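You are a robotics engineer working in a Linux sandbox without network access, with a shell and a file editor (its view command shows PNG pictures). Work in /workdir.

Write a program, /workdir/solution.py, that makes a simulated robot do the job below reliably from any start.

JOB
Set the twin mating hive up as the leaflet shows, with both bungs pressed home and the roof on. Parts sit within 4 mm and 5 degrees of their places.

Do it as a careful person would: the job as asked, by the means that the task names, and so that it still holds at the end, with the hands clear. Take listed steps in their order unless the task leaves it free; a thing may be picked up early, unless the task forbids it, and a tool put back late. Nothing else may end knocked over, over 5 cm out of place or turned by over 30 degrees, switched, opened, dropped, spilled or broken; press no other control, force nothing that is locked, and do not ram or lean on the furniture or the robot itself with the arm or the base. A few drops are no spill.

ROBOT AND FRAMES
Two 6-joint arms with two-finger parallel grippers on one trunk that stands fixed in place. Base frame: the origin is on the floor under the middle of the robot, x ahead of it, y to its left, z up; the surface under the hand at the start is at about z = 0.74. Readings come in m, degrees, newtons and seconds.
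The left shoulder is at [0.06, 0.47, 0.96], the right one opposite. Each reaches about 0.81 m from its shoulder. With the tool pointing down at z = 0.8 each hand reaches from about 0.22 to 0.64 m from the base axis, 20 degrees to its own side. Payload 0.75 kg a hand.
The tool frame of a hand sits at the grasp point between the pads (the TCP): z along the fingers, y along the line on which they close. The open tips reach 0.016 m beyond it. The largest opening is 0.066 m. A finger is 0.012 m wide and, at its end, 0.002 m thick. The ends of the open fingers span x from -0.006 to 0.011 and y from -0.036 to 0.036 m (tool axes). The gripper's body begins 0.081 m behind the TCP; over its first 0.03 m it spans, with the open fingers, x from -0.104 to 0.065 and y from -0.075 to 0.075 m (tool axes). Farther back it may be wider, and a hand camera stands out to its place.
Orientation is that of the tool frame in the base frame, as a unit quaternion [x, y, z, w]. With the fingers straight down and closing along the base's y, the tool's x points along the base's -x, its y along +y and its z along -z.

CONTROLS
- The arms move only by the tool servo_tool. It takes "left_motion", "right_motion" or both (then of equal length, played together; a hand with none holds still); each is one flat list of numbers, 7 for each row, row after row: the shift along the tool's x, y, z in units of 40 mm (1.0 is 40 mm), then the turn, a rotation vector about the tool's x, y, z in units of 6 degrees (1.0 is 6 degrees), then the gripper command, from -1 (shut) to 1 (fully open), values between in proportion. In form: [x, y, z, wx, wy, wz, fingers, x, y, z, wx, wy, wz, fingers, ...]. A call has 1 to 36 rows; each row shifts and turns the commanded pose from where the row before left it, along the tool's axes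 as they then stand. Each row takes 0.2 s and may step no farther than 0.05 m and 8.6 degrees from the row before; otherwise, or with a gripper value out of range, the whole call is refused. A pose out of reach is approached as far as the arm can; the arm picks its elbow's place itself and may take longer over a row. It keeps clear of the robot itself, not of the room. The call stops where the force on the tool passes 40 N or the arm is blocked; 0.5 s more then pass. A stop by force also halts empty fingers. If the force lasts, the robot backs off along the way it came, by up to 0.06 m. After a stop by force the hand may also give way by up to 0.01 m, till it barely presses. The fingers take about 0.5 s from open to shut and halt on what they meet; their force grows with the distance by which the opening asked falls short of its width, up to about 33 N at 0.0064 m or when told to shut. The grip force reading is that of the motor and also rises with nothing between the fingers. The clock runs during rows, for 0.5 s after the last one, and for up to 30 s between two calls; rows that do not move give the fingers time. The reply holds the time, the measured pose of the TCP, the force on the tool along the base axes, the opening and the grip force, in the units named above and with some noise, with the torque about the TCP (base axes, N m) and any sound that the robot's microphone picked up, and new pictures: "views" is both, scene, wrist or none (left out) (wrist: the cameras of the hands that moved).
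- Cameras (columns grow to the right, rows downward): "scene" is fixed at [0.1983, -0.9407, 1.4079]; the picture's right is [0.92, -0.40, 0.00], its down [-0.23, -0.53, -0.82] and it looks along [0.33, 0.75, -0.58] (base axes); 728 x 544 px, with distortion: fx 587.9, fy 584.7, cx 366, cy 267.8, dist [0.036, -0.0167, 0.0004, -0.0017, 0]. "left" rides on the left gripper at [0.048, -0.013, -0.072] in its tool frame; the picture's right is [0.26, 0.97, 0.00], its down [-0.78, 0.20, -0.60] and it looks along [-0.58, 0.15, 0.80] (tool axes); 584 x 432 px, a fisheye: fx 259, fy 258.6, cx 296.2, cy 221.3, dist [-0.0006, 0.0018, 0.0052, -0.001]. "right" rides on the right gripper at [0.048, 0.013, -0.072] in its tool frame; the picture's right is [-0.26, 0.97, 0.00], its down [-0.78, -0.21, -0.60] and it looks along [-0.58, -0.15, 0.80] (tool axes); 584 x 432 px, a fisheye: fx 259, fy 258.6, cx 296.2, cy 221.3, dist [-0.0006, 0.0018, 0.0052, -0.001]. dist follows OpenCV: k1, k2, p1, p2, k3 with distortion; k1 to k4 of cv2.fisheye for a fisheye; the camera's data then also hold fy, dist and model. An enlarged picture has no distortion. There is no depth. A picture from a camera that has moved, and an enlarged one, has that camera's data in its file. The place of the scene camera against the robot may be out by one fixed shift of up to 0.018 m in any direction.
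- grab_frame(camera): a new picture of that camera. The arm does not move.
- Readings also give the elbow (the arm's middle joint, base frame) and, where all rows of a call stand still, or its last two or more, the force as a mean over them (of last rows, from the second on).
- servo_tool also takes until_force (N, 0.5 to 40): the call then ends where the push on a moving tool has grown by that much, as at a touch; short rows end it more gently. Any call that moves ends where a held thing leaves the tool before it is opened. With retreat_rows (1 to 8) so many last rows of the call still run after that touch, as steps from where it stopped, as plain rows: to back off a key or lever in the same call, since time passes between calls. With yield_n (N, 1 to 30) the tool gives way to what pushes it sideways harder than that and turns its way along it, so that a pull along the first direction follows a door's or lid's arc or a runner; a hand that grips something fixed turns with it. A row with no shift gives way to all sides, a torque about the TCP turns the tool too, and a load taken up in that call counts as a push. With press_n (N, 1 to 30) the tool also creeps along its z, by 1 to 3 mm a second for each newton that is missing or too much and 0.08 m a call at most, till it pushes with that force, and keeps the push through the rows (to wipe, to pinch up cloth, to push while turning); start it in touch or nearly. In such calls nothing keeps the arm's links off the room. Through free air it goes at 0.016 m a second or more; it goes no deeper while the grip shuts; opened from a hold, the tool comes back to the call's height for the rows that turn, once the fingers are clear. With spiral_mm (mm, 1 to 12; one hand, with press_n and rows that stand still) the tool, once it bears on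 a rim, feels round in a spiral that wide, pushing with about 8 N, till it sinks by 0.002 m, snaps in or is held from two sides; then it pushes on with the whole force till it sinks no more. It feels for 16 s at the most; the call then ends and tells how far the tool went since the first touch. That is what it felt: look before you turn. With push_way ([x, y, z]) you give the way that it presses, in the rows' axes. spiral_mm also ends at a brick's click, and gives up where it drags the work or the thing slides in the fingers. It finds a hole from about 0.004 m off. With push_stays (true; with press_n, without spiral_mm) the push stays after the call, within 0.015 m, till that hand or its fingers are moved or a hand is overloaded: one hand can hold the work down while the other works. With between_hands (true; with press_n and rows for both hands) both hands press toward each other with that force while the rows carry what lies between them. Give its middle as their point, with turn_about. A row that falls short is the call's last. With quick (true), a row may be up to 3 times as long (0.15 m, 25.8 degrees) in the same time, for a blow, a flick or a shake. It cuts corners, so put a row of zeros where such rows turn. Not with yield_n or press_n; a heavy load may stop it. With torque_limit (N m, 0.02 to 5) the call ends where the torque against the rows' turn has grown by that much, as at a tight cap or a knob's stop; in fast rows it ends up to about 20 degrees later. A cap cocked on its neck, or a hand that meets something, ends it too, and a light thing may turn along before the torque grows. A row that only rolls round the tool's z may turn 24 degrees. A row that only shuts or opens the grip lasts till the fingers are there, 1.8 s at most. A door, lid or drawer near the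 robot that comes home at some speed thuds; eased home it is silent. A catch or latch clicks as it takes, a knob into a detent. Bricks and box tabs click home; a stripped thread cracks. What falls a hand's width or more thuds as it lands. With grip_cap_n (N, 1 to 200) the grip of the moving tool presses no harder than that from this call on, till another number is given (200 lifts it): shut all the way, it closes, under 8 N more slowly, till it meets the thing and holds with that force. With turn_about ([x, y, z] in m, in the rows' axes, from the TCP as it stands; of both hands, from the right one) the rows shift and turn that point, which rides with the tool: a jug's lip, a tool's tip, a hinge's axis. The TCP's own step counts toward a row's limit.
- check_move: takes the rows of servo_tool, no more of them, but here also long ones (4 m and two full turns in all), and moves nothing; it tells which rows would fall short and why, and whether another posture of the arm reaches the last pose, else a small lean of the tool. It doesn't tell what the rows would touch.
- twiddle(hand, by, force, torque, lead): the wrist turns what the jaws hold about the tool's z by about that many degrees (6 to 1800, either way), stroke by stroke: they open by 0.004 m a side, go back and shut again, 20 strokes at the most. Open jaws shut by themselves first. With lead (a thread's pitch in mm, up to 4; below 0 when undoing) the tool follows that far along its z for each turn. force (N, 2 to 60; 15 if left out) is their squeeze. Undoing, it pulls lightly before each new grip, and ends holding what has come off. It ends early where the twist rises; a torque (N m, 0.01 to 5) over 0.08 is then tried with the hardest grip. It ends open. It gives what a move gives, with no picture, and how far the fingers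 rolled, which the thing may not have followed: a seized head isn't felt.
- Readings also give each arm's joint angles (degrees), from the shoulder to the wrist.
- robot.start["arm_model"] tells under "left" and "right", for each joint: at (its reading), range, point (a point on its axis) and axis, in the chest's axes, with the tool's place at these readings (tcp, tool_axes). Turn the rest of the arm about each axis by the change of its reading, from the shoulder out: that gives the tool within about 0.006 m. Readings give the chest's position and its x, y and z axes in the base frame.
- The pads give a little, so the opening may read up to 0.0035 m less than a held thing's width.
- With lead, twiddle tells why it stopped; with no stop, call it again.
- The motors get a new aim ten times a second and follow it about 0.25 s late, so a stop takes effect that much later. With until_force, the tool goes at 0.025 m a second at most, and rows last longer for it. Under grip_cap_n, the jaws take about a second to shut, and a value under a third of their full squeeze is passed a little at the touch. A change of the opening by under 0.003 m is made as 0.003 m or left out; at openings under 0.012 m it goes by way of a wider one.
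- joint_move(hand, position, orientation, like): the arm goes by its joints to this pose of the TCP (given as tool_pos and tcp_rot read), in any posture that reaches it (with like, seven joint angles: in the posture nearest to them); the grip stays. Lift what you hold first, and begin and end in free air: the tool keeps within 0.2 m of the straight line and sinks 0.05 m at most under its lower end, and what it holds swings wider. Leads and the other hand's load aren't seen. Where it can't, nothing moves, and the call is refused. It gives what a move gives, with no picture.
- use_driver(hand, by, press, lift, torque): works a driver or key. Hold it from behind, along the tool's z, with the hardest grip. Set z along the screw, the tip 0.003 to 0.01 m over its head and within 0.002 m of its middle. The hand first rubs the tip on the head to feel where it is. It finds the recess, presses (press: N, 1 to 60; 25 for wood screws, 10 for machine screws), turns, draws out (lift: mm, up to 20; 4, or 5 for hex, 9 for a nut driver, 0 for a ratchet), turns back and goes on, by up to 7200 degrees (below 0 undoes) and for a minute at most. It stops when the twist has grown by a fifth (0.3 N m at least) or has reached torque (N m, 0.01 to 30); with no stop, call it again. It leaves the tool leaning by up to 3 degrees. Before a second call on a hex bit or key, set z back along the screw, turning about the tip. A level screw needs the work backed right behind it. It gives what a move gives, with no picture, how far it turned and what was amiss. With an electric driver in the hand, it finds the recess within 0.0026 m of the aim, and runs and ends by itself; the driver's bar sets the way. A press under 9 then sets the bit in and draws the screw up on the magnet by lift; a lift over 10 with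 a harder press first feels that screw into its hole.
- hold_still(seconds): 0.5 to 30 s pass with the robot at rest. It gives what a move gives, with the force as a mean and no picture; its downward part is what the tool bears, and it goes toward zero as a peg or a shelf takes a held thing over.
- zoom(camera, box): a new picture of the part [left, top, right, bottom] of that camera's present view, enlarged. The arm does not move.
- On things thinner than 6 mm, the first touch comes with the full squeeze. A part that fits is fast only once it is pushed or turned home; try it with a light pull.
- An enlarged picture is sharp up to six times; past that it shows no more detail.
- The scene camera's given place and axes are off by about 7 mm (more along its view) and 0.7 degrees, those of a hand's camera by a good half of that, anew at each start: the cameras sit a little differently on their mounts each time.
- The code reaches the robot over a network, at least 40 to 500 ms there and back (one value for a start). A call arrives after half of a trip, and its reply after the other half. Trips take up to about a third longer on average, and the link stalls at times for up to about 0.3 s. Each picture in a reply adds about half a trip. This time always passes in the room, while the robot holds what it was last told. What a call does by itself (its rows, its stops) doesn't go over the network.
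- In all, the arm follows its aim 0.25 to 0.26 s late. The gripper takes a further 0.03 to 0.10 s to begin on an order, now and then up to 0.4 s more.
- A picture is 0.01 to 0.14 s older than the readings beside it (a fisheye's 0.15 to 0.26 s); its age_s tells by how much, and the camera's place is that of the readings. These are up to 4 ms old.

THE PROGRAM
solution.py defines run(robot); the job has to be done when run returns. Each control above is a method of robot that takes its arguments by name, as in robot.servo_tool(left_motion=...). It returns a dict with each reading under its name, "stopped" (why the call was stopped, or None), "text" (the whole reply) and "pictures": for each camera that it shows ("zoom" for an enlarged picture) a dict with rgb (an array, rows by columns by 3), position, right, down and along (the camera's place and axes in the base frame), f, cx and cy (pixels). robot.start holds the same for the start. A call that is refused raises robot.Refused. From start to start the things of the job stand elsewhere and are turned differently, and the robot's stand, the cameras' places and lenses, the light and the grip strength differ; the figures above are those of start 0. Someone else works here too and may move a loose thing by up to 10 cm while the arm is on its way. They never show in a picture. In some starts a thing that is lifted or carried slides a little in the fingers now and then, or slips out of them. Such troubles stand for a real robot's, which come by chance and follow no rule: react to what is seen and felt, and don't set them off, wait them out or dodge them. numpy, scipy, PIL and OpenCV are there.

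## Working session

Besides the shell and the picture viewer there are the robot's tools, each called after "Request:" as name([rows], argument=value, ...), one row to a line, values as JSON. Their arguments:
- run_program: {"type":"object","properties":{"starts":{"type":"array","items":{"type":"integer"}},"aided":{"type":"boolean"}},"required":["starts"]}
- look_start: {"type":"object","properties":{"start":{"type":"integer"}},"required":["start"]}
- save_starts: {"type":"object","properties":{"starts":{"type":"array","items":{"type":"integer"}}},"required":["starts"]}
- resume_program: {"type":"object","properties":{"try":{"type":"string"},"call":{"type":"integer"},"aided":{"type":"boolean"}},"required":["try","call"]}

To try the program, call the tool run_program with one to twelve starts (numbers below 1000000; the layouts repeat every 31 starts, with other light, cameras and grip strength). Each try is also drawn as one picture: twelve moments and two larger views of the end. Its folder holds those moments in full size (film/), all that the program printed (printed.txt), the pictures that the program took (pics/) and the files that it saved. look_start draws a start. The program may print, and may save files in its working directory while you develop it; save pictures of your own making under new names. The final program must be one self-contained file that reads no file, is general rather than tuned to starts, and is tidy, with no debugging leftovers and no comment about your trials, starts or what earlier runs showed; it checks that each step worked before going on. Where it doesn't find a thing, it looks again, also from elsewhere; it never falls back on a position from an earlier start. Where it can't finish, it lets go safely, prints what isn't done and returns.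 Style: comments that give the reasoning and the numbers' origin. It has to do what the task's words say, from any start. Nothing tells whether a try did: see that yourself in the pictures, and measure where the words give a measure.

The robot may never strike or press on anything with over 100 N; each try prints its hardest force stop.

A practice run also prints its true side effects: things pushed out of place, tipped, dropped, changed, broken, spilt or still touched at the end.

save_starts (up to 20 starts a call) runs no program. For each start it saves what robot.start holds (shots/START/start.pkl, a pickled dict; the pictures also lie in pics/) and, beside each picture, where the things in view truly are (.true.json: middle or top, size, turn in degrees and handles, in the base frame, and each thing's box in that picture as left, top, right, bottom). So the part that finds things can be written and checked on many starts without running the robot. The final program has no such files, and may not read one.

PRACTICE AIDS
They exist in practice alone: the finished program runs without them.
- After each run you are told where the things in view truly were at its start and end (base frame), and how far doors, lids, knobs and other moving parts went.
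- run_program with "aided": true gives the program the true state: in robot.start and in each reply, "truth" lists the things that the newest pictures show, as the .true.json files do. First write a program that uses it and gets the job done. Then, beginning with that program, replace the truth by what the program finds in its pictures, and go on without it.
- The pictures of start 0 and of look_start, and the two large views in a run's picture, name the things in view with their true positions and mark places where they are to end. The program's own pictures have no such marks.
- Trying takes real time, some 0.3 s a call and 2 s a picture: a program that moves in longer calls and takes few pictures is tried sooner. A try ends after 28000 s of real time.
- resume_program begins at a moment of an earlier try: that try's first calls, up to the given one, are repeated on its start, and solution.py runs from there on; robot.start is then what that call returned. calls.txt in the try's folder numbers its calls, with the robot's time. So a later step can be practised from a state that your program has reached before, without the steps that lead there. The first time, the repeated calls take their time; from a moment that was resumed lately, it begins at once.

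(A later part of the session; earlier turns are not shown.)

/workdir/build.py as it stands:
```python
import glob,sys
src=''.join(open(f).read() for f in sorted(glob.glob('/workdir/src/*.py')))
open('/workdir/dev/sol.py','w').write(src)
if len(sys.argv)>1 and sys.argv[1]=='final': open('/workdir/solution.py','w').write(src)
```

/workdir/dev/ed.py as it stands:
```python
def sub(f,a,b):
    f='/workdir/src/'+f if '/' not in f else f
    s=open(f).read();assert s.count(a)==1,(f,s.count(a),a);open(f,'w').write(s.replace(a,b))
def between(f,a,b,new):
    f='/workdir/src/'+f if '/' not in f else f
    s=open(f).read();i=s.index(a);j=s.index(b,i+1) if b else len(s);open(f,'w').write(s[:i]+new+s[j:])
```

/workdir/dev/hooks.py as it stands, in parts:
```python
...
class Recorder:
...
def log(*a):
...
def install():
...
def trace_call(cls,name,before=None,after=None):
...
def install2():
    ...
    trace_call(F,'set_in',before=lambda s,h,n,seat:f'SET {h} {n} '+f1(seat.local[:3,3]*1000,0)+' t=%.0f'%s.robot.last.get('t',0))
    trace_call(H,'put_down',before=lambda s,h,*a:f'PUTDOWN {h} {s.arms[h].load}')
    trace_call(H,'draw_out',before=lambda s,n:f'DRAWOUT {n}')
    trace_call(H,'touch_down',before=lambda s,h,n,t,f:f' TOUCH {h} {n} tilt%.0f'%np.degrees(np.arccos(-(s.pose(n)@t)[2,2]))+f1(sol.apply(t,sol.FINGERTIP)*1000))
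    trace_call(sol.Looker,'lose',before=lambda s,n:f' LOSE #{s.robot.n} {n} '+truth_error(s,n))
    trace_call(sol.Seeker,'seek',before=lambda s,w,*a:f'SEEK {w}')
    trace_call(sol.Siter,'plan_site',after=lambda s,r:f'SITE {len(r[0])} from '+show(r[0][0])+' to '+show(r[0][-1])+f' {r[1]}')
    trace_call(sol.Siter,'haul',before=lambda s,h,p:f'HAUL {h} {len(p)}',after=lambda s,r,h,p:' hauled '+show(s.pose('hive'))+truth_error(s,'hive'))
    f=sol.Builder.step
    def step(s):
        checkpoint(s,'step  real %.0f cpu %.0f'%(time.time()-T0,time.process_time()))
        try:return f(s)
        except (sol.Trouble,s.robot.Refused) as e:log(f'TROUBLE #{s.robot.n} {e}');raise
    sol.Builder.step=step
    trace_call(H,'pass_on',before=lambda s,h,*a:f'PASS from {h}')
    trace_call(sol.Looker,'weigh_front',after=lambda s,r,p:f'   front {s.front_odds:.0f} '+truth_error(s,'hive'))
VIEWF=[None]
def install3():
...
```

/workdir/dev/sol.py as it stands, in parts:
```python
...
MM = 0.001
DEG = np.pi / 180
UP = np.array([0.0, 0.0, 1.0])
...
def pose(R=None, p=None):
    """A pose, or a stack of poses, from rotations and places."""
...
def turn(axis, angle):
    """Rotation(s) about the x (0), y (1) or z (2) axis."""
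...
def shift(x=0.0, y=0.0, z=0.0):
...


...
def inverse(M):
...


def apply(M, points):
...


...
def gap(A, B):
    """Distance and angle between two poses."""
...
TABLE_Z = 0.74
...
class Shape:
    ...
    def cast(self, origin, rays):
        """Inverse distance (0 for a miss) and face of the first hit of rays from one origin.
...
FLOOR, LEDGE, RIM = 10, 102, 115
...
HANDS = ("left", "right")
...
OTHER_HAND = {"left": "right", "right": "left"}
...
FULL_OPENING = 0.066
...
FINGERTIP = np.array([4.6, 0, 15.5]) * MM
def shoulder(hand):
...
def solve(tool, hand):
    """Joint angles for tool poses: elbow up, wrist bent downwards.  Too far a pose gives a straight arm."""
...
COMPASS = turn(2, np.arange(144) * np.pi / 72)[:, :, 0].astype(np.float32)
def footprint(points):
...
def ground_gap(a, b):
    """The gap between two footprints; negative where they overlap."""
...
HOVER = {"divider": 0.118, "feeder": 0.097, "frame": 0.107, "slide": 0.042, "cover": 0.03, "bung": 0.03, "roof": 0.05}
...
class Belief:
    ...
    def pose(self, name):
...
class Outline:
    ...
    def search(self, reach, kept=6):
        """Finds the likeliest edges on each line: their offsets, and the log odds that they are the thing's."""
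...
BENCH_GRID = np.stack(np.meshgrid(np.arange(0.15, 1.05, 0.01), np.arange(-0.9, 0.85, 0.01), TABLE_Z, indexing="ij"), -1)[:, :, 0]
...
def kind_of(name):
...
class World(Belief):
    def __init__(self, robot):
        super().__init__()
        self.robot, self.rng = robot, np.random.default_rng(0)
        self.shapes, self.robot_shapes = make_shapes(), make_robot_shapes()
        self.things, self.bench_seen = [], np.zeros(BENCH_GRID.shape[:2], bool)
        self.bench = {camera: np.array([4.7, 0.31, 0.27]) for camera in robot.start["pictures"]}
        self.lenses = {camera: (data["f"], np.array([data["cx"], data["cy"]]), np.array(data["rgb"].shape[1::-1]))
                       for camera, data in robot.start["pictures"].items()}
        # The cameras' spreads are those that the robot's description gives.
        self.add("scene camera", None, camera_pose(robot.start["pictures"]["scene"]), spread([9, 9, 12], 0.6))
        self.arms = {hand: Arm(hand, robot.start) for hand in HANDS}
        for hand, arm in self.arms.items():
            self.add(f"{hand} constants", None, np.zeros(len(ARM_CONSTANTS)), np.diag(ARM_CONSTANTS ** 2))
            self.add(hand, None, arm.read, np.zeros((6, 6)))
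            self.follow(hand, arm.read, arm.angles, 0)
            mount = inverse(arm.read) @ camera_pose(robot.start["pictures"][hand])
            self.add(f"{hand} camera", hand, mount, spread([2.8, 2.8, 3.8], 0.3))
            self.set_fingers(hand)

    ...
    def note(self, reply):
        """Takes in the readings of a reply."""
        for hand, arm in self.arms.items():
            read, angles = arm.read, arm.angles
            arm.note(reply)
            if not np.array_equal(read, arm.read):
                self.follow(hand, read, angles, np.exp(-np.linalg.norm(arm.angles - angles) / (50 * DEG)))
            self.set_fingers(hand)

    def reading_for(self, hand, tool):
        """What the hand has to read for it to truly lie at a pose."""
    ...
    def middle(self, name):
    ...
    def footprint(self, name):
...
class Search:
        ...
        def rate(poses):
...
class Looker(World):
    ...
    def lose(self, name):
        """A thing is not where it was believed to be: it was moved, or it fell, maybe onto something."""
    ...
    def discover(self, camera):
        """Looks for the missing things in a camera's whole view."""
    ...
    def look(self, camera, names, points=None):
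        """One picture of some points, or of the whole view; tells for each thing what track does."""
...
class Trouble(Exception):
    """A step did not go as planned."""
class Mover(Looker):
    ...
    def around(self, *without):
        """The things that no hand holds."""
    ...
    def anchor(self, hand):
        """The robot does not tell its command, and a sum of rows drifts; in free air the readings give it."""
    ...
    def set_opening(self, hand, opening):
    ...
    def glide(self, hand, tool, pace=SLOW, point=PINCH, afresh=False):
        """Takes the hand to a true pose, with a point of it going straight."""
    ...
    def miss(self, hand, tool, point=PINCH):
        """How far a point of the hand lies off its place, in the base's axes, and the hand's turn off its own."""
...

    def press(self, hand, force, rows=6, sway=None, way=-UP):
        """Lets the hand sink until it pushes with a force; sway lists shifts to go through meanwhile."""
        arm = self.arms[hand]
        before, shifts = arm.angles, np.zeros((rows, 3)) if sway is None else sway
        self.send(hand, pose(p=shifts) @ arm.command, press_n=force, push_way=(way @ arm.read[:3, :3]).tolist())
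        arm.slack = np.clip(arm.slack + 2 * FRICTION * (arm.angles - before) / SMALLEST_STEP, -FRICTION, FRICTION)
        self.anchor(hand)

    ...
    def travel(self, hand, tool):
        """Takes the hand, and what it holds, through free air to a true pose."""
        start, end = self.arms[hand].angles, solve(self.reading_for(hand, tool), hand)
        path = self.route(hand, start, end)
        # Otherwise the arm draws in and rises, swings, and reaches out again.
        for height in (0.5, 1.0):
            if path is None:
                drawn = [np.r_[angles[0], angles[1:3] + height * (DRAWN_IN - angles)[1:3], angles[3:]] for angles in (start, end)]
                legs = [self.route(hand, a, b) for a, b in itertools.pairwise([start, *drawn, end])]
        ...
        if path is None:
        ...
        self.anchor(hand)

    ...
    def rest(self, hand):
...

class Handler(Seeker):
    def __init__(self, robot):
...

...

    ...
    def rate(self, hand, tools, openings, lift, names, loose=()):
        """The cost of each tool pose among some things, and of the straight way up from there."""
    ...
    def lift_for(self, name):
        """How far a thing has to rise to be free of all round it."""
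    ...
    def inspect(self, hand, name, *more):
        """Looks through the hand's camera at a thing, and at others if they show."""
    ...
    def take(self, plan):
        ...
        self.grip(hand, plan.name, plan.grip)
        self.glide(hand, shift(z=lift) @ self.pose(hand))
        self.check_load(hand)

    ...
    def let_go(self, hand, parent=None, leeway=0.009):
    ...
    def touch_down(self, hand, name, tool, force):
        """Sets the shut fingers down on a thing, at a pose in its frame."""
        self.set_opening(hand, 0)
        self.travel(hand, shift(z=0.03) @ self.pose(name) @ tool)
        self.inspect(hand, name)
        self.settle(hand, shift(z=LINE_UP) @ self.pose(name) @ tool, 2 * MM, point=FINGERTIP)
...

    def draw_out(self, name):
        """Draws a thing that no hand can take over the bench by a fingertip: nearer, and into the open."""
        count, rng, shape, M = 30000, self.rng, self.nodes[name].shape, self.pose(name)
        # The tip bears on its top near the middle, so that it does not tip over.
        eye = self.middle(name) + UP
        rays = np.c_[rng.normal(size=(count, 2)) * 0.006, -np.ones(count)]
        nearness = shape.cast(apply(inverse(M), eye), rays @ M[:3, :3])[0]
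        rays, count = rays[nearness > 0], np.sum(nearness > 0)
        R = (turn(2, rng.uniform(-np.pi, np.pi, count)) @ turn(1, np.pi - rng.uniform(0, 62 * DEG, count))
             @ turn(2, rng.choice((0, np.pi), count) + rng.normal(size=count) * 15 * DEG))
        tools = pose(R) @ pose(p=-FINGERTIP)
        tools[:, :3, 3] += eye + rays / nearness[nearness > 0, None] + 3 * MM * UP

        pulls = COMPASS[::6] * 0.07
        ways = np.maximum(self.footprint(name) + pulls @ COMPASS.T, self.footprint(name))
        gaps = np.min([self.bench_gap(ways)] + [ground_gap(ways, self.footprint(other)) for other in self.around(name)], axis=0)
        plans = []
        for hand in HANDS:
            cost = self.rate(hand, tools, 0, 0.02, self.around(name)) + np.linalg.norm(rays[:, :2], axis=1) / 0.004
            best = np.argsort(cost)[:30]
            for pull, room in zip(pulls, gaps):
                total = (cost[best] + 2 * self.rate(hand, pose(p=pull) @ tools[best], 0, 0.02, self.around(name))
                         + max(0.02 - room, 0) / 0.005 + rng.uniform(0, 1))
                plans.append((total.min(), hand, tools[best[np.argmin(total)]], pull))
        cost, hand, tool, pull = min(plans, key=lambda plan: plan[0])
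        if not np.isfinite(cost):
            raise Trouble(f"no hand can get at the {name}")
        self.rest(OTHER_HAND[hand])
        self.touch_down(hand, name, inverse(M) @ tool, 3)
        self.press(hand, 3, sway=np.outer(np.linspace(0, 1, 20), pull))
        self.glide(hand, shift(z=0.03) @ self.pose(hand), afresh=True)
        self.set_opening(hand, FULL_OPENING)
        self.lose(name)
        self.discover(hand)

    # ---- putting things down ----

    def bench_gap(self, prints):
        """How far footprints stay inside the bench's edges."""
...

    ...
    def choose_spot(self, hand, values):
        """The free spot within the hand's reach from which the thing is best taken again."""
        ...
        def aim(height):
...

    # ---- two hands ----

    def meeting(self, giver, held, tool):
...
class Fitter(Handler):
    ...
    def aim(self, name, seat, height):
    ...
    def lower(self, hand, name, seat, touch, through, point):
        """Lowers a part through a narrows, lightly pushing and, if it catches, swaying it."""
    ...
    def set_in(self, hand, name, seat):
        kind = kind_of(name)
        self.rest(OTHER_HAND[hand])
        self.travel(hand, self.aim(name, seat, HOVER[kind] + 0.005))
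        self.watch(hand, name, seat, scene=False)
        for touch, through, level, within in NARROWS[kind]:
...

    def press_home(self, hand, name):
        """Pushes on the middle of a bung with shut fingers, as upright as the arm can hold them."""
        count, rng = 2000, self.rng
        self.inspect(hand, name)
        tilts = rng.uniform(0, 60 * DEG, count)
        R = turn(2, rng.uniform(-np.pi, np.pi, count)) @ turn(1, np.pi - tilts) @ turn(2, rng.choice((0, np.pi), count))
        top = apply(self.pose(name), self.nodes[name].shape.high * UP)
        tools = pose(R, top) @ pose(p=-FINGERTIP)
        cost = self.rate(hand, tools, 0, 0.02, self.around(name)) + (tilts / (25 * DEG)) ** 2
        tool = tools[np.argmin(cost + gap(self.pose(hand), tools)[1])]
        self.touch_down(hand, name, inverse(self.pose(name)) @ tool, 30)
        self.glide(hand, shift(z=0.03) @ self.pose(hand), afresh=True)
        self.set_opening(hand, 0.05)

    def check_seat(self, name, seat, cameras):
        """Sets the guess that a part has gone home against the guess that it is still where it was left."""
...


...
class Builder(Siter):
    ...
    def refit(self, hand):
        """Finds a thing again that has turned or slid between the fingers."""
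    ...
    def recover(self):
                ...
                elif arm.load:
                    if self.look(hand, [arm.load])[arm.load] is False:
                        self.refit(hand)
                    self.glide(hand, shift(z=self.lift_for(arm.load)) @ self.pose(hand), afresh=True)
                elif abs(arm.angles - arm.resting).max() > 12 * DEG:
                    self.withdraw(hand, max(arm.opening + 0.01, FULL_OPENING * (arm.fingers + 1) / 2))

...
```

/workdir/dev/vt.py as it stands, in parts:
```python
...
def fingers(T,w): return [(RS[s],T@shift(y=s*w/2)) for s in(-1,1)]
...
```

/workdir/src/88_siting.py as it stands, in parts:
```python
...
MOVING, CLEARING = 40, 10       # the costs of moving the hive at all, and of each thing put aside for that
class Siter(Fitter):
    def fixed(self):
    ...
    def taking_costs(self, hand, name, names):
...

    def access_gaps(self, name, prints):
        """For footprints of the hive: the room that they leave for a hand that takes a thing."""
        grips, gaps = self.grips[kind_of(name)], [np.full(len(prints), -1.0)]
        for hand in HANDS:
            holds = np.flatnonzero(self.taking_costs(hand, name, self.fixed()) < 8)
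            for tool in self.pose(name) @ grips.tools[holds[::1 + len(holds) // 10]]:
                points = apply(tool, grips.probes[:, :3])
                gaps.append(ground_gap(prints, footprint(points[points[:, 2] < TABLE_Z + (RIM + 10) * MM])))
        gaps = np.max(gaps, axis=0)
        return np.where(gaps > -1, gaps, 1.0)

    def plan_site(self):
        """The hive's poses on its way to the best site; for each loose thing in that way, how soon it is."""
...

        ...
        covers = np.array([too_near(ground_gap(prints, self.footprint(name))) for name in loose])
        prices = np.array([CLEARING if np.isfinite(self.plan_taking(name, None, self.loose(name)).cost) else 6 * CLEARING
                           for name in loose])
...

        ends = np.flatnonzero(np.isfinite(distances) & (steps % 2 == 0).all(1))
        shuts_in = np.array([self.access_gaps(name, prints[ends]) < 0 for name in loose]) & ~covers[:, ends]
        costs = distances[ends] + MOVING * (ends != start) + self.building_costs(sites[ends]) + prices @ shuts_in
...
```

```bash
cd /workdir/dev && free -m | head -3 && python - <<'E'
from ed import *
# sounds
sub('60_world.py','''        self.things, self.bench_seen = [], np.zeros(BENCH_GRID.shape[:2], bool)
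''','''        self.things, self.bench_seen, self.heard = [], np.zeros(BENCH_GRID.shape[:2], bool), ""
''')
sub('60_world.py','''        """Takes in the readings of a reply."""
''','''        """Takes in the readings of a reply."""
        self.heard += str(reply.get("heard", ""))
''')
# rising and travelling
sub('70_motion.py','''    def press(self, hand, force, rows=6, sway=None, way=-UP):''','''    def rise(self, hand, height):
        """Lifts the hand straight up.  After a push the first part of the way only takes the push off."""
        goal = shift(z=height) @ self.pose(hand)
        for _ in range(3):
            self.glide(hand, goal, afresh=True)
            if self.miss(hand, goal)[0][2] > -7 * MM:
                break
        self.anchor(hand)

    def press(self, hand, force, rows=6, sway=None):''')
sub('70_motion.py','push_way=(way @ arm.read[:3, :3]).tolist())','push_way=(-UP @ arm.read[:3, :3]).tolist())')
sub('70_motion.py','''        """Takes the hand, and what it holds, through free air to a true pose."""
        start, end = self.arms[hand].angles, solve(self.reading_for(hand, tool), hand)
''','''        """Takes the hand, and what it holds, through free air to a little over a true pose: it may end a centimetre low."""
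        start, end = self.arms[hand].angles, solve(self.reading_for(hand, shift(z=0.009) @ tool), hand)
''')
sub('80_handling.py','''        self.glide(hand, shift(z=lift) @ self.pose(hand))
''','''        self.rise(hand, lift)
''')
sub('80_handling.py','''        self.travel(hand, shift(z=0.03) @ self.pose(name) @ tool)
''','''        self.travel(hand, shift(z=0.025) @ self.pose(name) @ tool)
''')
between('80_handling.py','    def draw_out(','    # ---- putting things down','''    def draw_out(self, name):
        """Draws a thing that no hand can take over the bench by a fingertip: nearer, and into the open."""
        rng, shape, M, others = self.rng, self.nodes[name].shape, self.pose(name), self.around(name)
        eye, rays = self.middle(name) + UP, np.c_[rng.normal(size=(30000, 2)) * 0.012, -np.ones(30000)]
        nearness = shape.cast(apply(inverse(M), eye), rays @ M[:3, :3])[0]
        spots = eye + rays[nearness > 0] / nearness[nearness > 0, None]
        # The thing does not tip over where the finger bears on it low down and well inside its foot.
        hull = apply(M, shape.hull)
        inside = -ground_gap(footprint(hull[hull[:, 2] < hull[:, 2].min() + 3 * MM]), footprint(spots[:, None]))
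        tipping = np.maximum(0.7 * (spots[:, 2] - hull[:, 2].min()) + 8 * MM - inside, 0) / MM
        tools = leaning(rng, len(spots)) @ pose(p=-FINGERTIP)
        tools[:, :3, 3] += spots + 3 * MM * UP
        pulls = COMPASS[::6] * 0.07
        ways = np.maximum(self.footprint(name) + pulls @ COMPASS.T, self.footprint(name))
        gaps = np.min([self.bench_gap(ways)] + [ground_gap(ways, self.footprint(other)) for other in others], axis=0)
        plans = []
        for hand in HANDS:
            cost = self.rate(hand, tools, 0, 0.02, others) + tipping
            best = np.argsort(cost)[:30]
            for pull, room in zip(pulls, gaps):
                total = cost[best] + max(0.02 - room, 0) / 0.005 + rng.uniform(0, 1) + sum(
                    self.rate(hand, pose(p=share * pull) @ tools[best], 0, 0.02, others) for share in (0.5, 1))
                total += np.linalg.norm(eye + pull - shoulder(hand)) / 0.01
                plans.append((total.min(), hand, tools[best[np.argmin(total)]], pull))
        cost, hand, tool, pull = min(plans, key=lambda plan: plan[0])
        if not np.isfinite(cost):
            raise Trouble(f"no hand can get at the {name}")
        self.rest(OTHER_HAND[hand])
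        self.touch_down(hand, name, inverse(M) @ tool, 2)
        self.press(hand, 2, sway=np.outer(np.linspace(0, 1, 20), pull))
        self.rise(hand, 0.05)
        self.set_opening(hand, FULL_OPENING)
        self.lose(name)
        self.discover(hand)

''')
sub('80_handling.py','np.linalg.norm(eye + pull - shoulder(hand)) / 0.01','np.linalg.norm((eye + pull - shoulder(hand))[:2]) / 0.01')
sub('80_handling.py','''class Handler(Seeker):''','''def leaning(rng, count):
    """Random attitudes of a hand that points down, leaning towards its camera or away from it."""
    return pose(turn(2, rng.uniform(-np.pi, np.pi, count)) @ turn(1, np.pi - rng.uniform(0, 62 * DEG, count))
                @ turn(2, rng.choice((0, np.pi), count) + rng.normal(size=count) * 12 * DEG))


class Handler(Seeker):''')
sub('80_handling.py','''    # ---- two hands ----
''','''    def put_down_blind(self, hand):
        """Puts down a thing of which it is not known how it lies in the fingers."""
        name = self.arms[hand].load
        tool = self.choose_spot(hand, None) @ inverse(self.nodes[name].local)
        self.travel(hand, shift(z=self.nodes[name].shape.radius) @ tool)
        self.press(hand, 2, rows=30)
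        self.let_go(hand, leeway=0.03)
        self.lose(name)

    # ---- two hands ----
''')
between('85_fitting.py','    def press_home(','    def check_seat(','''    def press_home(self, hand, name):
        """Pushes on the middle of a bung with shut fingers, as upright as the arm can hold them, until it snaps."""
        self.inspect(hand, name)
        tools = leaning(self.rng, 3000) @ pose(p=-FINGERTIP)
        tools[:, :3, 3] += apply(self.pose(name), self.nodes[name].shape.high * UP)
        cost = self.rate(hand, tools, 0, 0.02, self.around(name)) + 10 * (1 + tools[:, 2, 2]) + gap(self.pose(hand), tools)[1]
        tool = inverse(self.pose(name)) @ tools[np.argmin(cost)]
        for _ in range(3):
            self.touch_down(hand, name, tool, 30)
            self.rise(hand, 0.03)
            if "snap" in self.heard:
                break
        self.set_opening(hand, 0.05)

''')
sub('85_fitting.py','''        kind = kind_of(name)
        self.rest(OTHER_HAND[hand])
        self.travel(hand, self.aim(name, seat, HOVER[kind] + 0.005))
''','''        kind, self.heard = kind_of(name), ""
        self.rest(OTHER_HAND[hand])
        self.travel(hand, self.aim(name, seat, HOVER[kind]))
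''')
sub('90_job.py','''                    if self.look(hand, [arm.load])[arm.load] is False:
                        self.refit(hand)
                    self.glide(hand, shift(z=self.lift_for(arm.load)) @ self.pose(hand), afresh=True)
''','''                    known = self.look(hand, [arm.load])[arm.load] is not False or self.refit(hand)
                    self.rise(hand, self.lift_for(arm.load))
                    if not known:
                        self.put_down_blind(hand)
''')
sub('/workdir/dev/hooks.py',"        except (sol.Trouble,s.robot.Refused) as e:log(f'TROUBLE #{s.robot.n} {e}');raise\n","""        except (sol.Trouble,s.robot.Refused) as e:log(f'TROUBLE #{s.robot.n} {e}');raise
        except Exception:
            import traceback;log('CRASH',traceback.format_exc());raise
""")
sub('/workdir/dev/hooks.py',"    f=sol.Builder.step\n","""    trace_call(sol.Builder,'refit',after=lambda s,r,h:f' REFIT {r}')
    trace_call(H,'put_down_blind',before=lambda s,h:f'BLIND {h}')
    f=sol.Builder.step
""")
E
cd .. && python build.py && cat > dev/run_full.py <<'E'
import os;os.environ['OMP_NUM_THREADS']='1'
import sys;sys.path.insert(0,'/workdir/dev')
from sol import *
from hooks import *
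import sol,resource
def run(robot):
    install();install2();install3();sol.run(Recorder(robot));log('END real %.0f cpu %.0f MEM'%(time.time()-T0,time.process_time()),resource.getrusage(0).ru_maxrss/1e3)
E
cp dev/run_full.py solution.py; cd dev;export OMP_NUM_THREADS=1; (O=/workdir/v/a.png timeout 560 python ps.py 5 7 9 > /tmp/ps1.txt 2>&1 & O=/workdir/v/b.png timeout 560 python ps.py 10 14 1 > /tmp/ps2.txt 2>&1; wait; cat /tmp/ps1.txt /tmp/ps2.txt)
```

```text
               total        used        free      shared  buff/cache   available
Mem:            3984         321        3353          13         532        3663
Swap:              0           0           0
5 None 27s L:divider[3] set51 L:feeder1[3] set72 L:feeder2[12] pass set78 L:frame4[2] set58 L:frame3[4] set53 L:frame2[9] set47 L:frame1[12] pass set58 R:slide1[11] pass set86 TROUBLE no hand can get at the slide 2 !! TROUBLE no hand can get at the slide 2 !! DRAW slide 2 (-0.06 -0.04 0.00) R:slide2[18] down(0.64 -0.26) R:slide2[13] pass set41 L:cover1[2] set58 R:cover2[3] set46 R:bung1[2] set51 R:bung2[6] set45 R:roof[12] pass set45
7 None 41s R:cover2[5] down(0.72 -0.51) L:cover1[5] down(0.72 0.43) DRAGr13(0.39 0.07)-90 L:divider[1] set92 L:feeder1[2] set92 L:feeder2[3] set67 L:frame3[1] set71 L:frame4[1] set101 L:frame1[1] set78 L:frame2[2] set68 R:slide1[9] pass set87 DRAW slide 2 (-0.04 -0.06 0.00) DRAW slide 2 (-0.05 -0.05 0.00) R:slide2[12] pass set119 R:cover2[2] set52 L:cover1[3] set118 R:bung1[1] set65 R:bung2[4] set53 R:roof[1] set58
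9 None 41s L:cover1[4] down(0.40 0.55) R:cover2[5] down(0.34 -0.39) DRAGl14(0.45 0.05)-170 L:divider[1] set82 L:feeder1[2] set63 L:feeder2[3] set65 L:frame4[1] set60 L:frame3[1] set93 L:frame1[2] set59 L:frame2[2] set57 R:slide2[10] pass set89 R:slide1[14] pass set123 L:cover1[2] set84 R:cover2[2] set85 R:bung1[1] set55 R:bung2[4] set47 R:roof[1] set53
10 FAILED 25s L:divider[2] set57 L:feeder1[3] set60 L:feeder2[12] pass set60 L:frame4[1] set60 L:frame3[3] set59 L:frame2[5] set55 L:frame1[14] set48 R:slide1[10] pass set91 R:slide2[10] pass set57 L:cover2[2] set55 L:cover1[2] set58 R:bung2[6] set53 TROUBLE no hand can get at the bung 1 !! TROUBLE no hand can get at the bung 1 !! TROUBLE no hand can get at the bung 1 !! TROUBLE no hand can get at the bung 1
14 None 42s L:cover1[4] down(0.57 0.59) L:cover2[5] down(0.73 0.45) DRAGl14(0.42 0.08)-167 L:divider[1] set98 L:feeder1[2] set80 L:feeder2[2] set60 L:frame4[1] set81 L:frame1[1] set94 L:frame3[1] set70 L:frame2[1] set63 L:slide2[4] set132 R:slide1[10] pass set111 L:cover1[2] set67 L:cover2[4] set77 R:bung1[1] set48 R:bung2[3] set40 R:roof[1] set57
Traceback (most recent call last):
  File "/workdir/dev/ps.py", line 49, in <module>
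    try:r=w.work()
          ~~~~~~^^
  File "/workdir/dev/sol.py", line 2495, in work
    if not self.step():
           ~~~~~~~~~^^
  File "/workdir/dev/ps.py", line 34, in step
    was=s.sited;r=super().step()
                  ~~~~~~~~~~~~^^
  File "/workdir/dev/sol.py", line 2446, in step
    self.fetch(self.next_kind())
    ~~~~~~~~~~^^^^^^^^^^^^^^^^^^
  File "/workdir/dev/sol.py", line 2128, in fetch
    self.pick_up(min(plans, key=lambda plan: plan.cost))
                 ~~~^^^^^^^^^^^^^^^^^^^^^^^^^^^^^^^^^^^
ValueError: min() iterable argument is empty
```

```bash
cd /workdir/dev && python - <<'E'
from ed import *
between('88_siting.py','    def access_gaps(','    def plan_site(','''    def access_gaps(self, name, prints):
        """For footprints of the hive: the room that they leave for a hand that takes a thing or, failing that, touches it."""
        grips = self.grips[kind_of(name)]
        tools = np.vstack([self.pose(name) @ grips.tools[self.taking_costs(hand, name, self.fixed()) < 8] for hand in HANDS])
        if not len(tools):
            tools = pose(p=self.middle(name) + 0.01 * UP) @ leaning(self.rng, 5000) @ pose(p=-FINGERTIP)
            tools = np.vstack([tools[self.rate(hand, tools, 0, 0.02, self.fixed()) < 8] for hand in HANDS])
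        hands = apply(tools[::1 + len(tools) // 20], grips.probes[:, :3])
        gaps = [ground_gap(prints, footprint(points[points[:, 2] < TABLE_Z + (RIM + 20) * MM])) for points in hands]
        return np.max(gaps, axis=0) if gaps else np.ones(len(prints))

''')
sub('88_siting.py','else 6 * CLEARING','else 15 * CLEARING')
sub('88_siting.py','self.access_gaps(name, prints[ends]) < 0 for','self.access_gaps(name, prints[ends]) < 0.005 for')
E
cd .. && python build.py && cd dev;export OMP_NUM_THREADS=1; (O=/workdir/v/a.png timeout 560 python ps.py 5 17 12 > /tmp/ps1.txt 2>&1 & O=/workdir/v/b.png timeout 560 python ps.py 10 8 13 > /tmp/ps2.txt 2>&1; wait; cat /tmp/ps1.txt /tmp/ps2.txt)
```

```text
5 None 43s L:cover1[4] down(0.69 0.49) R:cover2[5] down(0.72 -0.35) DRAGl10(0.41 0.04)-105 L:divider[1] set87 L:feeder2[2] set73 L:feeder1[3] set62 L:frame4[1] set66 L:frame3[1] set92 L:frame1[1] set61 L:frame2[2] set60 R:slide1[11] pass set99 DRAW slide 2 (-0.05 -0.05 0.00) R:slide2[16] pass set125 L:cover1[3] set50 R:cover2[12] pass set125 R:bung2[1] set63 R:bung1[2] set54 R:roof[1] set70
17 None 29s L:divider[4] set50 L:feeder2[3] set74 L:feeder1[13] pass set78 L:frame4[1] set56 L:frame3[4] set53 L:frame2[7] set51 L:frame1[11] pass set61 R:slide2[10] pass set87 R:slide1[11] pass set53 R:cover2[2] set61 L:cover1[2] set51 R:bung2[2] set52 R:bung1[18] down(0.39 -0.03) L:bung1[2] set49 R:roof[10] set37
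12 None 27s L:divider[7] set41 L:feeder1[3] set67 L:feeder2[12] pass set95 L:frame4[2] set54 L:frame3[6] set49 L:frame1[11] pass set74 L:frame2[12] pass set64 R:slide1[1] set87 R:slide2[15] pass set70 R:cover2[2] set53 R:cover1[2] set57 R:bung1[1] set63 R:bung2[2] set47 R:roof[1] set62
10 the work did not get on 82s L:cover1[3] down(0.40 0.54) L:cover2[5] down(0.71 0.52) DRAGl12(0.44 0.03)-1 L:divider[1] set76 L:feeder1[2] set69 L:feeder2[4] set52 L:frame4[1] set84 L:frame3[1] set57 L:frame1[2] set60 L:frame2[3] set59 R:slide2[17] down(0.32 -0.28) R:slide2[17] down(0.32 -0.27) R:slide1[17] down(0.45 -0.29) R:slide1[17] down(0.47 -0.27) R:slide1[17] down(0.46 -0.25) R:slide2[17] down(0.35 -0.26) R:slide2[18] down(0.35 -0.26) R:slide1[18] down(0.47 -0.29) R:slide1[18] down(0.49 -0.27) R:slide2[18] down(0.36 -0.25) R:slide1[18] down(0.52 -0.22) R:slide2[19] down(0.29 -0.15) L:slide2[13] pass set67 R:slide1[19] down(0.52 -0.23) R:slide1[19] down(0.49 -0.23) R:slide1[19] down(0.49 -0.23) R:slide1[20] down(0.43 -0.25) R:slide1[20] down(0.42 -0.25) R:slide1[21] down(0.43 -0.26) R:slide1[22] down(0.43 -0.26) R:slide1[22] down(0.43 -0.29) R:slide1[21] down(0.45 -0.32) R:slide1[21] down(0.44 -0.31) R:slide1[22] down(0.40 -0.37) R:slide1[23] down(0.40 -0.37) R:slide1[23] down(0.38 -0.39) R:slide1[23] down(0.38 -0.40) R:slide1[23] down(0.37 -0.39)
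8 None 47s R:cover2[4] down(0.69 -0.38) L:cover1[4] down(0.32 0.49) DRAGl10(0.36 0.01)-104 L:divider[1] set87 L:feeder2[2] set79 L:feeder1[4] set50 L:frame4[1] set64 L:frame3[1] set94 L:frame2[1] set65 L:frame1[2] set60 R:slide1[11] pass set90 DRAW slide 2 (-0.05 -0.05 0.00) R:slide2[14] pass set122 L:cover1[2] set51 R:cover2[3] set51 R:bung1[1] set80 R:bung2[10] set71 R:roof[1] set85
13 None 30s L:divider[4] set52 L:feeder1[3] set57 L:feeder2[17] pass set90 L:frame4[1] set62 L:frame3[4] set57 L:frame2[8] set49 L:frame1[11] pass set64 R:slide1[9] pass set83 R:slide2[11] pass set46 L:cover1[2] set68 R:cover2[2] set57 R:bung2[2] set52 R:bung1[18] down(0.36 -0.04) L:bung1[1] set48 R:roof[1] set53
```

Request:
run_program(starts=[13,8,12,2,11,16], aided=true)

```text
start 13: the program ran to its end; ended at 1598 s after 786 calls; force stops 0; side effects: none; picture: runs/022_start13/film.png
truly, at the start (base frame, m): twin mating hive middle [0.516, 0.002, 0.797], turned -89.0 degrees; divider middle [0.355, 0.352, 0.8], turned 0.0 degrees; mini frame middle [0.53, 0.357, 0.799], turned 0.0 degrees; mini frame middle [0.53, 0.309, 0.799], turned 0.0 degrees; mini frame middle [0.53, 0.261, 0.799], turned 0.0 degrees; mini frame middle [0.53, 0.213, 0.799], turned 0.0 degrees; mini feeder middle [0.335, 0.255, 0.78], turned -117.0 degrees; queen guard slide middle [0.271, -0.253, 0.752], turned -151.0 degrees; inner cover middle [0.339, 0.099, 0.752], turned 4.0 degrees; mini feeder middle [0.574, 0.434, 0.78], turned 30.0 degrees; queen guard slide middle [0.435, -0.2, 0.744], turned 82.0 degrees; inner cover middle [0.341, -0.083, 0.752], turned -12.0 degrees; mating hive roof middle [0.529, -0.409, 0.775], turned 40.0 degrees; cork bung middle [0.647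, -0.21, 0.749], turned -137.0 degrees; cork bung middle [0.582, -0.197, 0.749], turned -154.0 degrees
truly, at the end (base frame, m): twin mating hive middle [0.485, 0.014, 0.797], turned -93.0 degrees; divider middle [0.494, 0.014, 0.802], turned 177.0 degrees; mini frame middle [0.495, -0.011, 0.804], turned 177.0 degrees; mini frame middle [0.492, -0.045, 0.804], turned -3.0 degrees; mini frame middle [0.496, 0.038, 0.804], turned -2.0 degrees; mini frame middle [0.497, 0.073, 0.804], turned -3.0 degrees; mini feeder middle [0.5, 0.11, 0.809], turned -3.0 degrees; queen guard slide middle [0.271, -0.253, 0.752], turned -151.0 degrees; inner cover middle [0.338, 0.099, 0.752], turned 3.0 degrees; mini feeder middle [0.491, -0.082, 0.809], turned 177.0 degrees; queen guard slide middle [0.339, 0.252, 0.752], turned 134.0 degrees; inner cover middle [0.332, -0.084, 0.752], turned -6.0 degrees; mating hive roof middle [0.529, -0.409, 0.775], turned 40.0 degrees; cork bung middle [0.647, -0.21, 0.749], turned -137.0 degrees; cork bung middle [0.582, -0.197, 0.749], turned -154.0 degrees; comb section middle [0.319, 1.022, 0.794], turned -89.0 degrees
Not done: the left arm finds no free way.  Still to be set: slide, cover, bung, roof.

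start 8: the program ran to its end; ended at 1962 s after 865 calls; force stops 2, the hardest at 40 N; side effects: none; picture: runs/022_start8/film.png
truly, at the start (base frame, m): twin mating hive middle [0.505, 0.013, 0.797], turned -89.0 degrees; divider middle [0.355, 0.352, 0.8], turned 0.0 degrees; mini frame middle [0.53, 0.357, 0.799], turned 0.0 degrees; mini frame middle [0.53, 0.309, 0.799], turned 0.0 degrees; mini frame middle [0.53, 0.261, 0.799], turned 0.0 degrees; mini frame middle [0.53, 0.213, 0.799], turned 0.0 degrees; mini feeder middle [0.377, 0.255, 0.78], turned 135.0 degrees; queen guard slide middle [0.446, -0.255, 0.744], turned 53.0 degrees; inner cover middle [0.328, 0.08, 0.752], turned 2.0 degrees; mini feeder middle [0.483, 0.439, 0.78], turned -38.0 degrees; queen guard slide middle [0.633, -0.123, 0.744], turned 12.0 degrees; inner cover middle [0.31, -0.09, 0.752], turned 5.0 degrees; mating hive roof middle [0.401, -0.425, 0.775], turned 171.0 degrees; cork bung middle [0.454, -0.195, 0.749], turned 180.0 degrees; cork bung middle [0.713, -0.228, 0.749], turned -7.0 degrees
truly, at the end (base frame, m): twin mating hive middle [0.492, -0.016, 0.797], turned -99.0 degrees; divider middle [0.501, -0.017, 0.802], turned -9.0 degrees; mini frame middle [0.499, -0.04, 0.804], turned -9.0 degrees; mini frame middle [0.507, 0.007, 0.804], turned -9.0 degrees; mini frame middle [0.492, -0.075, 0.804], turned -9.0 degrees; mini frame middle [0.512, 0.041, 0.804], turned -9.0 degrees; mini feeder middle [0.488, -0.111, 0.809], turned -9.0 degrees; queen guard slide middle [0.409, -0.064, 0.777], turned -99.0 degrees; inner cover middle [0.511, 0.044, 0.862], turned 81.0 degrees; mini feeder middle [0.517, 0.078, 0.809], turned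 -9.0 degrees; queen guard slide middle [0.428, 0.056, 0.777], turned -99.0 degrees; inner cover middle [0.493, -0.078, 0.862], turned 81.0 degrees; mating hive roof middle [0.401, -0.425, 0.775], turned 171.0 degrees; cork bung middle [0.493, -0.078, 0.865], turned 85.0 degrees; cork bung middle [0.51, 0.044, 0.866], turned 45.0 degrees; comb section middle [0.319, 1.022, 0.794], turned -89.0 degrees
Not done: the bung 1 is nowhere to be seen.  Still to be set: bung, roof.

start 12: the program ran to its end; ended at 1706 s after 855 calls; force stops 0; side effects: none; picture: runs/022_start12/film.png
truly, at the start (base frame, m): twin mating hive middle [0.507, -0.05, 0.797], turned -91.0 degrees; divider middle [0.355, 0.302, 0.8], turned 0.0 degrees; mini frame middle [0.53, 0.307, 0.799], turned 0.0 degrees; mini frame middle [0.53, 0.259, 0.799], turned 0.0 degrees; mini frame middle [0.53, 0.211, 0.799], turned 0.0 degrees; mini frame middle [0.53, 0.163, 0.799], turned 0.0 degrees; mini feeder middle [0.337, 0.175, 0.78], turned -173.0 degrees; queen guard slide middle [0.289, -0.255, 0.775], turned -90.0 degrees; inner cover middle [0.307, 0.05, 0.752], turned 6.0 degrees; mini feeder middle [0.321, 0.36, 0.78], turned -163.0 degrees; queen guard slide middle [0.42, -0.242, 0.744], turned 58.0 degrees; inner cover middle [0.328, -0.126, 0.752], turned 4.0 degrees; mating hive roof middle [0.43, -0.473, 0.775], turned 121.0 degrees; cork bung middle [0.536, -0.249, 0.749], turned -146.0 degrees; cork bung middle [0.61, -0.25, 0.749], turned -47.0 degrees
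truly, at the end (base frame, m): twin mating hive middle [0.598, -0.203, 0.797], turned -104.0 degrees; divider middle [0.608, -0.206, 0.802], turned -14.0 degrees; mini frame middle [0.602, -0.229, 0.804], turned 167.0 degrees; mini frame middle [0.613, -0.183, 0.804], turned -14.0 degrees; mini frame middle [0.594, -0.263, 0.804], turned 166.0 degrees; mini frame middle [0.621, -0.148, 0.804], turned -14.0 degrees; mini feeder middle [0.63, -0.113, 0.809], turned 166.0 degrees; queen guard slide middle [0.511, -0.244, 0.777], turned -104.0 degrees; inner cover middle [0.593, -0.268, 0.862], turned -104.0 degrees; mini feeder middle [0.584, -0.299, 0.809], turned 166.0 degrees; queen guard slide middle [0.54, -0.128, 0.777], turned -104.0 degrees; inner cover middle [0.623, -0.147, 0.862], turned 76.0 degrees; mating hive roof middle [0.31, -0.043, 0.775], turned 89.0 degrees; cork bung middle [0.593, -0.268, 0.865], turned 174.0 degrees; cork bung middle [0.623, -0.147, 0.865], turned -87.0 degrees; comb section middle [0.319, 0.972, 0.794], turned -89.0 degrees
Not done: the right hand missed the roof.  Still to be set: roof.

start 2: the program ran to its end; ended at 1427 s after 594 calls; force stops 1, the hardest at 40 N; side effects: none; picture: runs/022_start2/film.png
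truly, at the start (base frame, m): twin mating hive middle [0.574, -0.093, 0.797], turned -95.0 degrees; divider middle [0.405, 0.252, 0.8], turned 0.0 degrees; mini frame middle [0.58, 0.257, 0.799], turned 0.0 degrees; mini frame middle [0.58, 0.209, 0.799], turned 0.0 degrees; mini frame middle [0.58, 0.161, 0.799], turned 0.0 degrees; mini frame middle [0.58, 0.113, 0.799], turned 0.0 degrees; mini feeder middle [0.576, 0.356, 0.78], turned 37.0 degrees; queen guard slide middle [0.521, -0.337, 0.744], turned 55.0 degrees; inner cover middle [0.38, 0.01, 0.752], turned -19.0 degrees; mini feeder middle [0.393, 0.156, 0.78], turned 13.0 degrees; queen guard slide middle [0.657, -0.372, 0.744], turned -180.0 degrees; inner cover middle [0.399, -0.174, 0.752], turned 1.0 degrees; mating hive roof middle [0.565, -0.525, 0.775], turned -171.0 degrees; cork bung middle [0.368, -0.393, 0.749], turned 82.0 degrees; cork bung middle [0.599, -0.284, 0.749], turned 83.0 degrees; comb section middle [0.369, 0.922, 0.794], turned -89.0 degrees
truly, at the end (base frame, m): twin mating hive middle [0.412, 0.056, 0.797], turned -89.0 degrees; divider middle [0.422, 0.056, 0.802], turned -179.0 degrees; mini frame middle [0.422, 0.08, 0.804], turned 1.0 degrees; mini frame middle [0.423, 0.031, 0.804], turned 1.0 degrees; mini frame middle [0.424, -0.002, 0.804], turned 1.0 degrees; mini frame middle [0.422, 0.114, 0.804], turned 1.0 degrees; mini feeder middle [0.422, 0.152, 0.809], turned -179.0 degrees; queen guard slide middle [0.536, 0.364, 0.744], turned -171.0 degrees; inner cover middle [0.39, 0.387, 0.752], turned -173.0 degrees; mini feeder middle [0.423, -0.04, 0.809], turned -180.0 degrees; queen guard slide middle [0.657, -0.372, 0.744], turned -180.0 degrees; inner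 cover middle [0.729, 0.423, 0.752], turned 33.0 degrees; mating hive roof middle [0.565, -0.525, 0.775], turned -171.0 degrees; cork bung middle [0.368, -0.393, 0.749], turned 82.0 degrees; cork bung middle [0.599, -0.284, 0.749], turned 83.0 degrees; comb section middle [0.369, 0.922, 0.794], turned -89.0 degrees
Not done: the slide 1 is not where it was.  Still to be set: slide, cover, bung, roof.

start 11: the program ran to its end; ended at 1390 s after 589 calls; force stops 0; side effects: none; picture: runs/022_start11/film.png
truly, at the start (base frame, m): twin mating hive middle [0.565, 0.0, 0.797], turned -179.0 degrees; divider middle [0.355, 0.252, 0.8], turned 0.0 degrees; mini frame middle [0.53, 0.257, 0.799], turned 0.0 degrees; mini frame middle [0.53, 0.209, 0.799], turned 0.0 degrees; mini frame middle [0.53, 0.161, 0.799], turned 0.0 degrees; mini frame middle [0.53, 0.113, 0.799], turned 0.0 degrees; mini feeder middle [0.309, 0.163, 0.78], turned -129.0 degrees; queen guard slide middle [0.289, -0.305, 0.775], turned -90.0 degrees; inner cover middle [0.332, -0.008, 0.752], turned 0.0 degrees; mini feeder middle [0.572, 0.356, 0.78], turned 33.0 degrees; queen guard slide middle [0.464, -0.338, 0.744], turned -177.0 degrees; inner cover middle [0.34, -0.181, 0.752], turned 5.0 degrees; mating hive roof middle [0.576, -0.537, 0.775], turned 13.0 degrees; cork bung middle [0.496, -0.143, 0.749], turned 26.0 degrees; cork bung middle [0.365, -0.392, 0.749], turned -133.0 degrees
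truly, at the end (base frame, m): twin mating hive middle [0.393, -0.09, 0.797], turned -178.0 degrees; divider middle [0.393, -0.099, 0.802], turned 92.0 degrees; mini frame middle [0.418, -0.099, 0.804], turned 92.0 degrees; mini frame middle [0.453, -0.097, 0.804], turned -88.0 degrees; mini frame middle [0.335, -0.102, 0.804], turned -88.0 degrees; mini frame middle [0.369, -0.101, 0.804], turned -88.0 degrees; mini feeder middle [0.489, -0.097, 0.809], turned -88.0 degrees; queen guard slide middle [0.277, 0.139, 0.752], turned 101.0 degrees; inner cover middle [0.341, 0.383, 0.752], turned 2.0 degrees; mini feeder middle [0.298, -0.102, 0.809], turned -88.0 degrees; queen guard slide middle [0.378, 0.081, 0.752], turned 83.0 degrees; inner cover middle [0.585, -0.266, 0.752], turned -157.0 degrees; mating hive roof middle [0.576, -0.537, 0.775], turned 13.0 degrees; cork bung middle [0.365, -0.392, 0.749], turned -133.0 degrees
Not done: the slide 2 is not where it was.  Still to be set: slide, cover, bung, roof.

start 16: the program ran to its end; ended at 2208 s after 911 calls; force stops 1, the hardest at 41 N; side effects: mh guard1 is still touched; picture: runs/022_start16/film.png
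truly, at the start (base frame, m): twin mating hive middle [0.619, -0.074, 0.797], turned 8.0 degrees; divider middle [0.405, 0.302, 0.8], turned 0.0 degrees; mini frame middle [0.58, 0.307, 0.799], turned 0.0 degrees; mini frame middle [0.58, 0.259, 0.799], turned 0.0 degrees; mini frame middle [0.58, 0.211, 0.799], turned 0.0 degrees; mini frame middle [0.58, 0.163, 0.799], turned 0.0 degrees; mini feeder middle [0.531, 0.085, 0.78], turned 11.0 degrees; queen guard slide middle [0.339, -0.255, 0.775], turned -90.0 degrees; inner cover middle [0.37, 0.044, 0.752], turned 2.0 degrees; mini feeder middle [0.541, 0.4, 0.78], turned -93.0 degrees; queen guard slide middle [0.355, -0.331, 0.744], turned -44.0 degrees; inner cover middle [0.363, -0.137, 0.752], turned 7.0 degrees; mating hive roof middle [0.582, -0.402, 0.775], turned 7.0 degrees; cork bung middle [0.541, -0.259, 0.749], turned 173.0 degrees; cork bung middle [0.616, -0.249, 0.749], turned 89.0 degrees; comb section middle [0.369, 0.972, 0.794], turned -89.0 degrees
truly, at the end (base frame, m): twin mating hive middle [0.454, 0.039, 0.797], turned -74.0 degrees; divider middle [0.463, 0.042, 0.802], turned -164.0 degrees; mini frame middle [0.47, 0.019, 0.804], turned -164.0 degrees; mini frame middle [0.457, 0.066, 0.804], turned -164.0 degrees; mini frame middle [0.448, 0.1, 0.804], turned 16.0 degrees; mini frame middle [0.479, -0.014, 0.804], turned -164.0 degrees; mini feeder middle [0.488, -0.05, 0.809], turned -164.0 degrees; queen guard slide middle [0.398, -0.038, 0.777], turned -74.0 degrees; inner cover middle [0.411, 0.444, 0.752], turned 178.0 degrees; mini feeder middle [0.436, 0.135, 0.809], turned 16.0 degrees; queen guard slide middle [0.325, -0.114, 0.968], turned -113.0 degrees; inner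 cover middle [0.66, -0.563, 0.752], turned 98.0 degrees; mating hive roof middle [0.582, -0.402, 0.775], turned 7.0 degrees; cork bung middle [0.541, -0.259, 0.749], turned 173.0 degrees; cork bung middle [0.616, -0.249, 0.749], turned 89.0 degrees
Not done: there is no room to put the slide 1 down.  Still to be set: slide, cover, bung, roof.
```

```bash
cd /workdir && cat > dev/hl <<'E'
#!/usr/bin/env python
"""hl RUN [from-call]: one-line story"""
import sys,re
out=[];n0=int(sys.argv[2]) if len(sys.argv)>2 else 0;n=0
for l in open(f'/workdir/runs/{sys.argv[1]}/log.txt'):
    w=l.split();m=re.search(r'#(\d+)',l)
    if m:n=int(m[1])
    if not w or n<n0:continue
    sh=lambda s:s.replace('right','R').replace('left','L').replace('the ','')
    if w[0]=='REACH':out.append(f"{w[1]}{w[2][0].upper()}:{''.join(w[3:[i for i,x in enumerate(w) if x.startswith('pinch')][0]])}")
    elif w[0]=='SET':out.append('set')
    elif w[0]=='CHECK':out.append('OK.')
    elif w[0] in('PASS','PUTDOWN','DRAWOUT','SEEK','BLIND','HAUL','TOUCH'):out.append(w[0].lower())
    elif w[0]=='REFIT':out.append('refit'+w[1][0])
    elif w[0]=='press(2,)' and 'swayTrue' in l:out.append('~')
    elif w[0]=='TROUBLE':out.append('['+sh(' '.join(w[1:]))[:75].replace('stopped: stopped in row','row').replace(' hand)',')')+']')
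    elif w[0]=='NOTE' and 'heard' in l:out.append('<'+' '.join(w[3:])+'>')
    elif w[0] in('CRASH','END'):out.append(l.strip())
print(sys.argv[1],' '.join(out))
E
chmod +x dev/hl; for s in 13 2 11 16; do dev/hl 022_start$s; echo; done
```

```text
022_start13 #34L:divider set ~ [#69 divider does not sit R] #74L:divider set OK. #105L:feeder1 set ~ ~ ~ ~ ~ ~ [#157 feeder 1 does not go in] set ~ ~ ~ ~ ~ ~ [#198 feeder 1 does not go in] set ~ ~ ~ ~ ~ ~ [#244 feeder 1 does not go in] set ~ ~ ~ ~ ~ ~ [#287 feeder 1 does not go in] set [#309 feeder 1 does not sit R] #314L:feeder1 [#318 feeder 1 has moved] #323L:feeder1 set ~ ~ OK. #359L:feeder2 pass #373R:feeder2 set OK. #408L:frame4 set ~ ~ OK. #444L:frame3 set OK. #474L:frame2 set ~ ~ [#512 frame 2 does not sit R] #519R:frame2 set OK. #555L:frame1 [#565 L arm row 6 (L): held thing L tool; commanded] seek #574L:frame1 set ~ ~ ~ ~ ~ ~ [#625 frame 1 does not go in] set ~ ~ ~ ~ ~ ~ [#675 frame 1 does not go in] pass #682R:frame1 set ~ OK. #718R:slide1 pass #731L:slide1 set [#746 L arm finds no free way] set [#749 L arm finds no free way] set [#752 L arm finds no free way] set [#755 L arm finds no free way] set [#758 L arm finds no free way] set [#761 L arm finds no free way] set [#764 L arm finds no free way] set [#767 L arm finds no free way] set [#770 L arm finds no free way] set [#773 L arm finds no free way] putdown END real 2667 cpu 130 MEM 360.08

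022_start2 #39L:cover2 putdown #61L:cover1 putdown #84L:feeder1 putdown #107R:hive haul #153L:divider set OK. #180L:feeder2 set ~ ~ ~ ~ ~ ~ OK. #238L:feeder1 set ~ ~ OK. #273L:frame4 set ~ ~ OK. #306L:frame3 set ~ ~ OK. #341L:frame1 set OK. #374L:frame2 set OK. #408R:slide1 pass #422L:slide1 set [#440 slide 1 is not where it was] refitT putdown #457L:slide1 pass #469R:slide1 set [#489 R arm stopped: row 1 (row 1: arm would meet robot's body; short by 0.0] set [#499 R arm stopped: row 1 (row 1: arm would meet robot's body; short by 0.0] set [#503 R arm row 10 (R): force on tool passed its li] set [#509 R arm stopped: row 2 (row 2: arm would meet robot's body; short by 0.0] set [#517 R arm stopped: row 2 (row 2: arm would meet robot's body; short by 0.0] refitT putdown #534R:slide1 pass #546L:slide1 set [#570 L arm stopped: row 10 (row 10: arm would meet robot's body; short by 0] set [#577 slide 1 is not where it was] refitT putdown END real 2341 cpu 155 MEM 355.912

022_start11 #37R:cover1 putdown #59L:cover2 putdown #80L:hive haul #115L:divider set OK. #148L:feeder1 set ~ ~ OK. #189R:feeder2 set ~ OK. #227L:frame2 set OK. #258L:frame1 set OK. #289L:frame3 set ~ ~ OK. #334L:frame4 set [#364 frame 4 does not sit R] #371R:frame4 set ~ OK. #415R:slide2 set [#430 R arm row 13 (R): held thing L tool; commande] seek #445L:slide2 [#456 L hand missed slide 2] #461L:slide2 [#469 L hand missed slide 2] #476R:slide2 <thud> [#486 R hand missed slide 2] #493L:slide2 [#499 slide 2 is not where it was] seek #508L:slide2 [#512 slide 2 is not where it was] seek #521R:slide2 [#525 slide 2 is not where it was] seek #534R:slide1 pass #546L:slide1 putdown #569L:slide1 putdown END real 2213 cpu 148 MEM 359.74

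022_start16 #32L:feeder1 putdown #52L:cover2 putdown #74R:cover1 putdown #96R:hive haul #130L:divider pass #144R:divider set OK. #177L:feeder2 set OK. #209L:feeder1 [#211 L arm stopped: row 11 (row 11: arm would meet robot's body; short by 0] #216L:feeder1 pass #229R:feeder1 set ~ ~ OK. #273L:frame2 set OK. #303L:frame1 pass #317R:frame1 set ~ ~ OK. #358L:frame4 pass #372R:frame4 set [#401 hive is not where it was] seek set [#422 hive is not where it was] seek set [#444 hive is not where it was] seek set [#461 hive is not where it was] seek pass #471L:frame4 pass #488R:frame4 set [#503 R arm stopped: row 28 (row 28: joint 5 at its end (1 is at shoulder); ] set ~ OK. #530L:frame3 set OK. #565R:slide2 set ~ ~ [#597 slide 2 does not sit R] #604L:slide2 set [#617 slide 2 is not where it was] refitT putdown #634L:slide2 pass #648R:slide2 set ~ ~ ~ ~ ~ ~ [#702 slide 2 does not go in] set ~ ~ OK. #748R:slide1 pass #759L:slide1 set [#775 slide 1 is not where it was] set ~ ~ ~ ~ ~ ~ [#841 slide 1 does not go in] set ~ ~ [#877 L arm stopped: row 1 (row 1: arm would meet robot's body; short by 0.0] #881L:slide1 set [#891 L arm row 10 (L): force on tool passed its li] putdown [#895 L arm stopped: row 11 (row 11: arm would meet robot's body; short by 0] putdown [#899 there is no room to put slide 1 down] putdown [#902 there is no room to put slide 1 down] putdown [#905 there is no room to put slide 1 down] putdown [#908 there is no room to put slide 1 down] putdown END real 3701 cpu 178 MEM 355.592
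```

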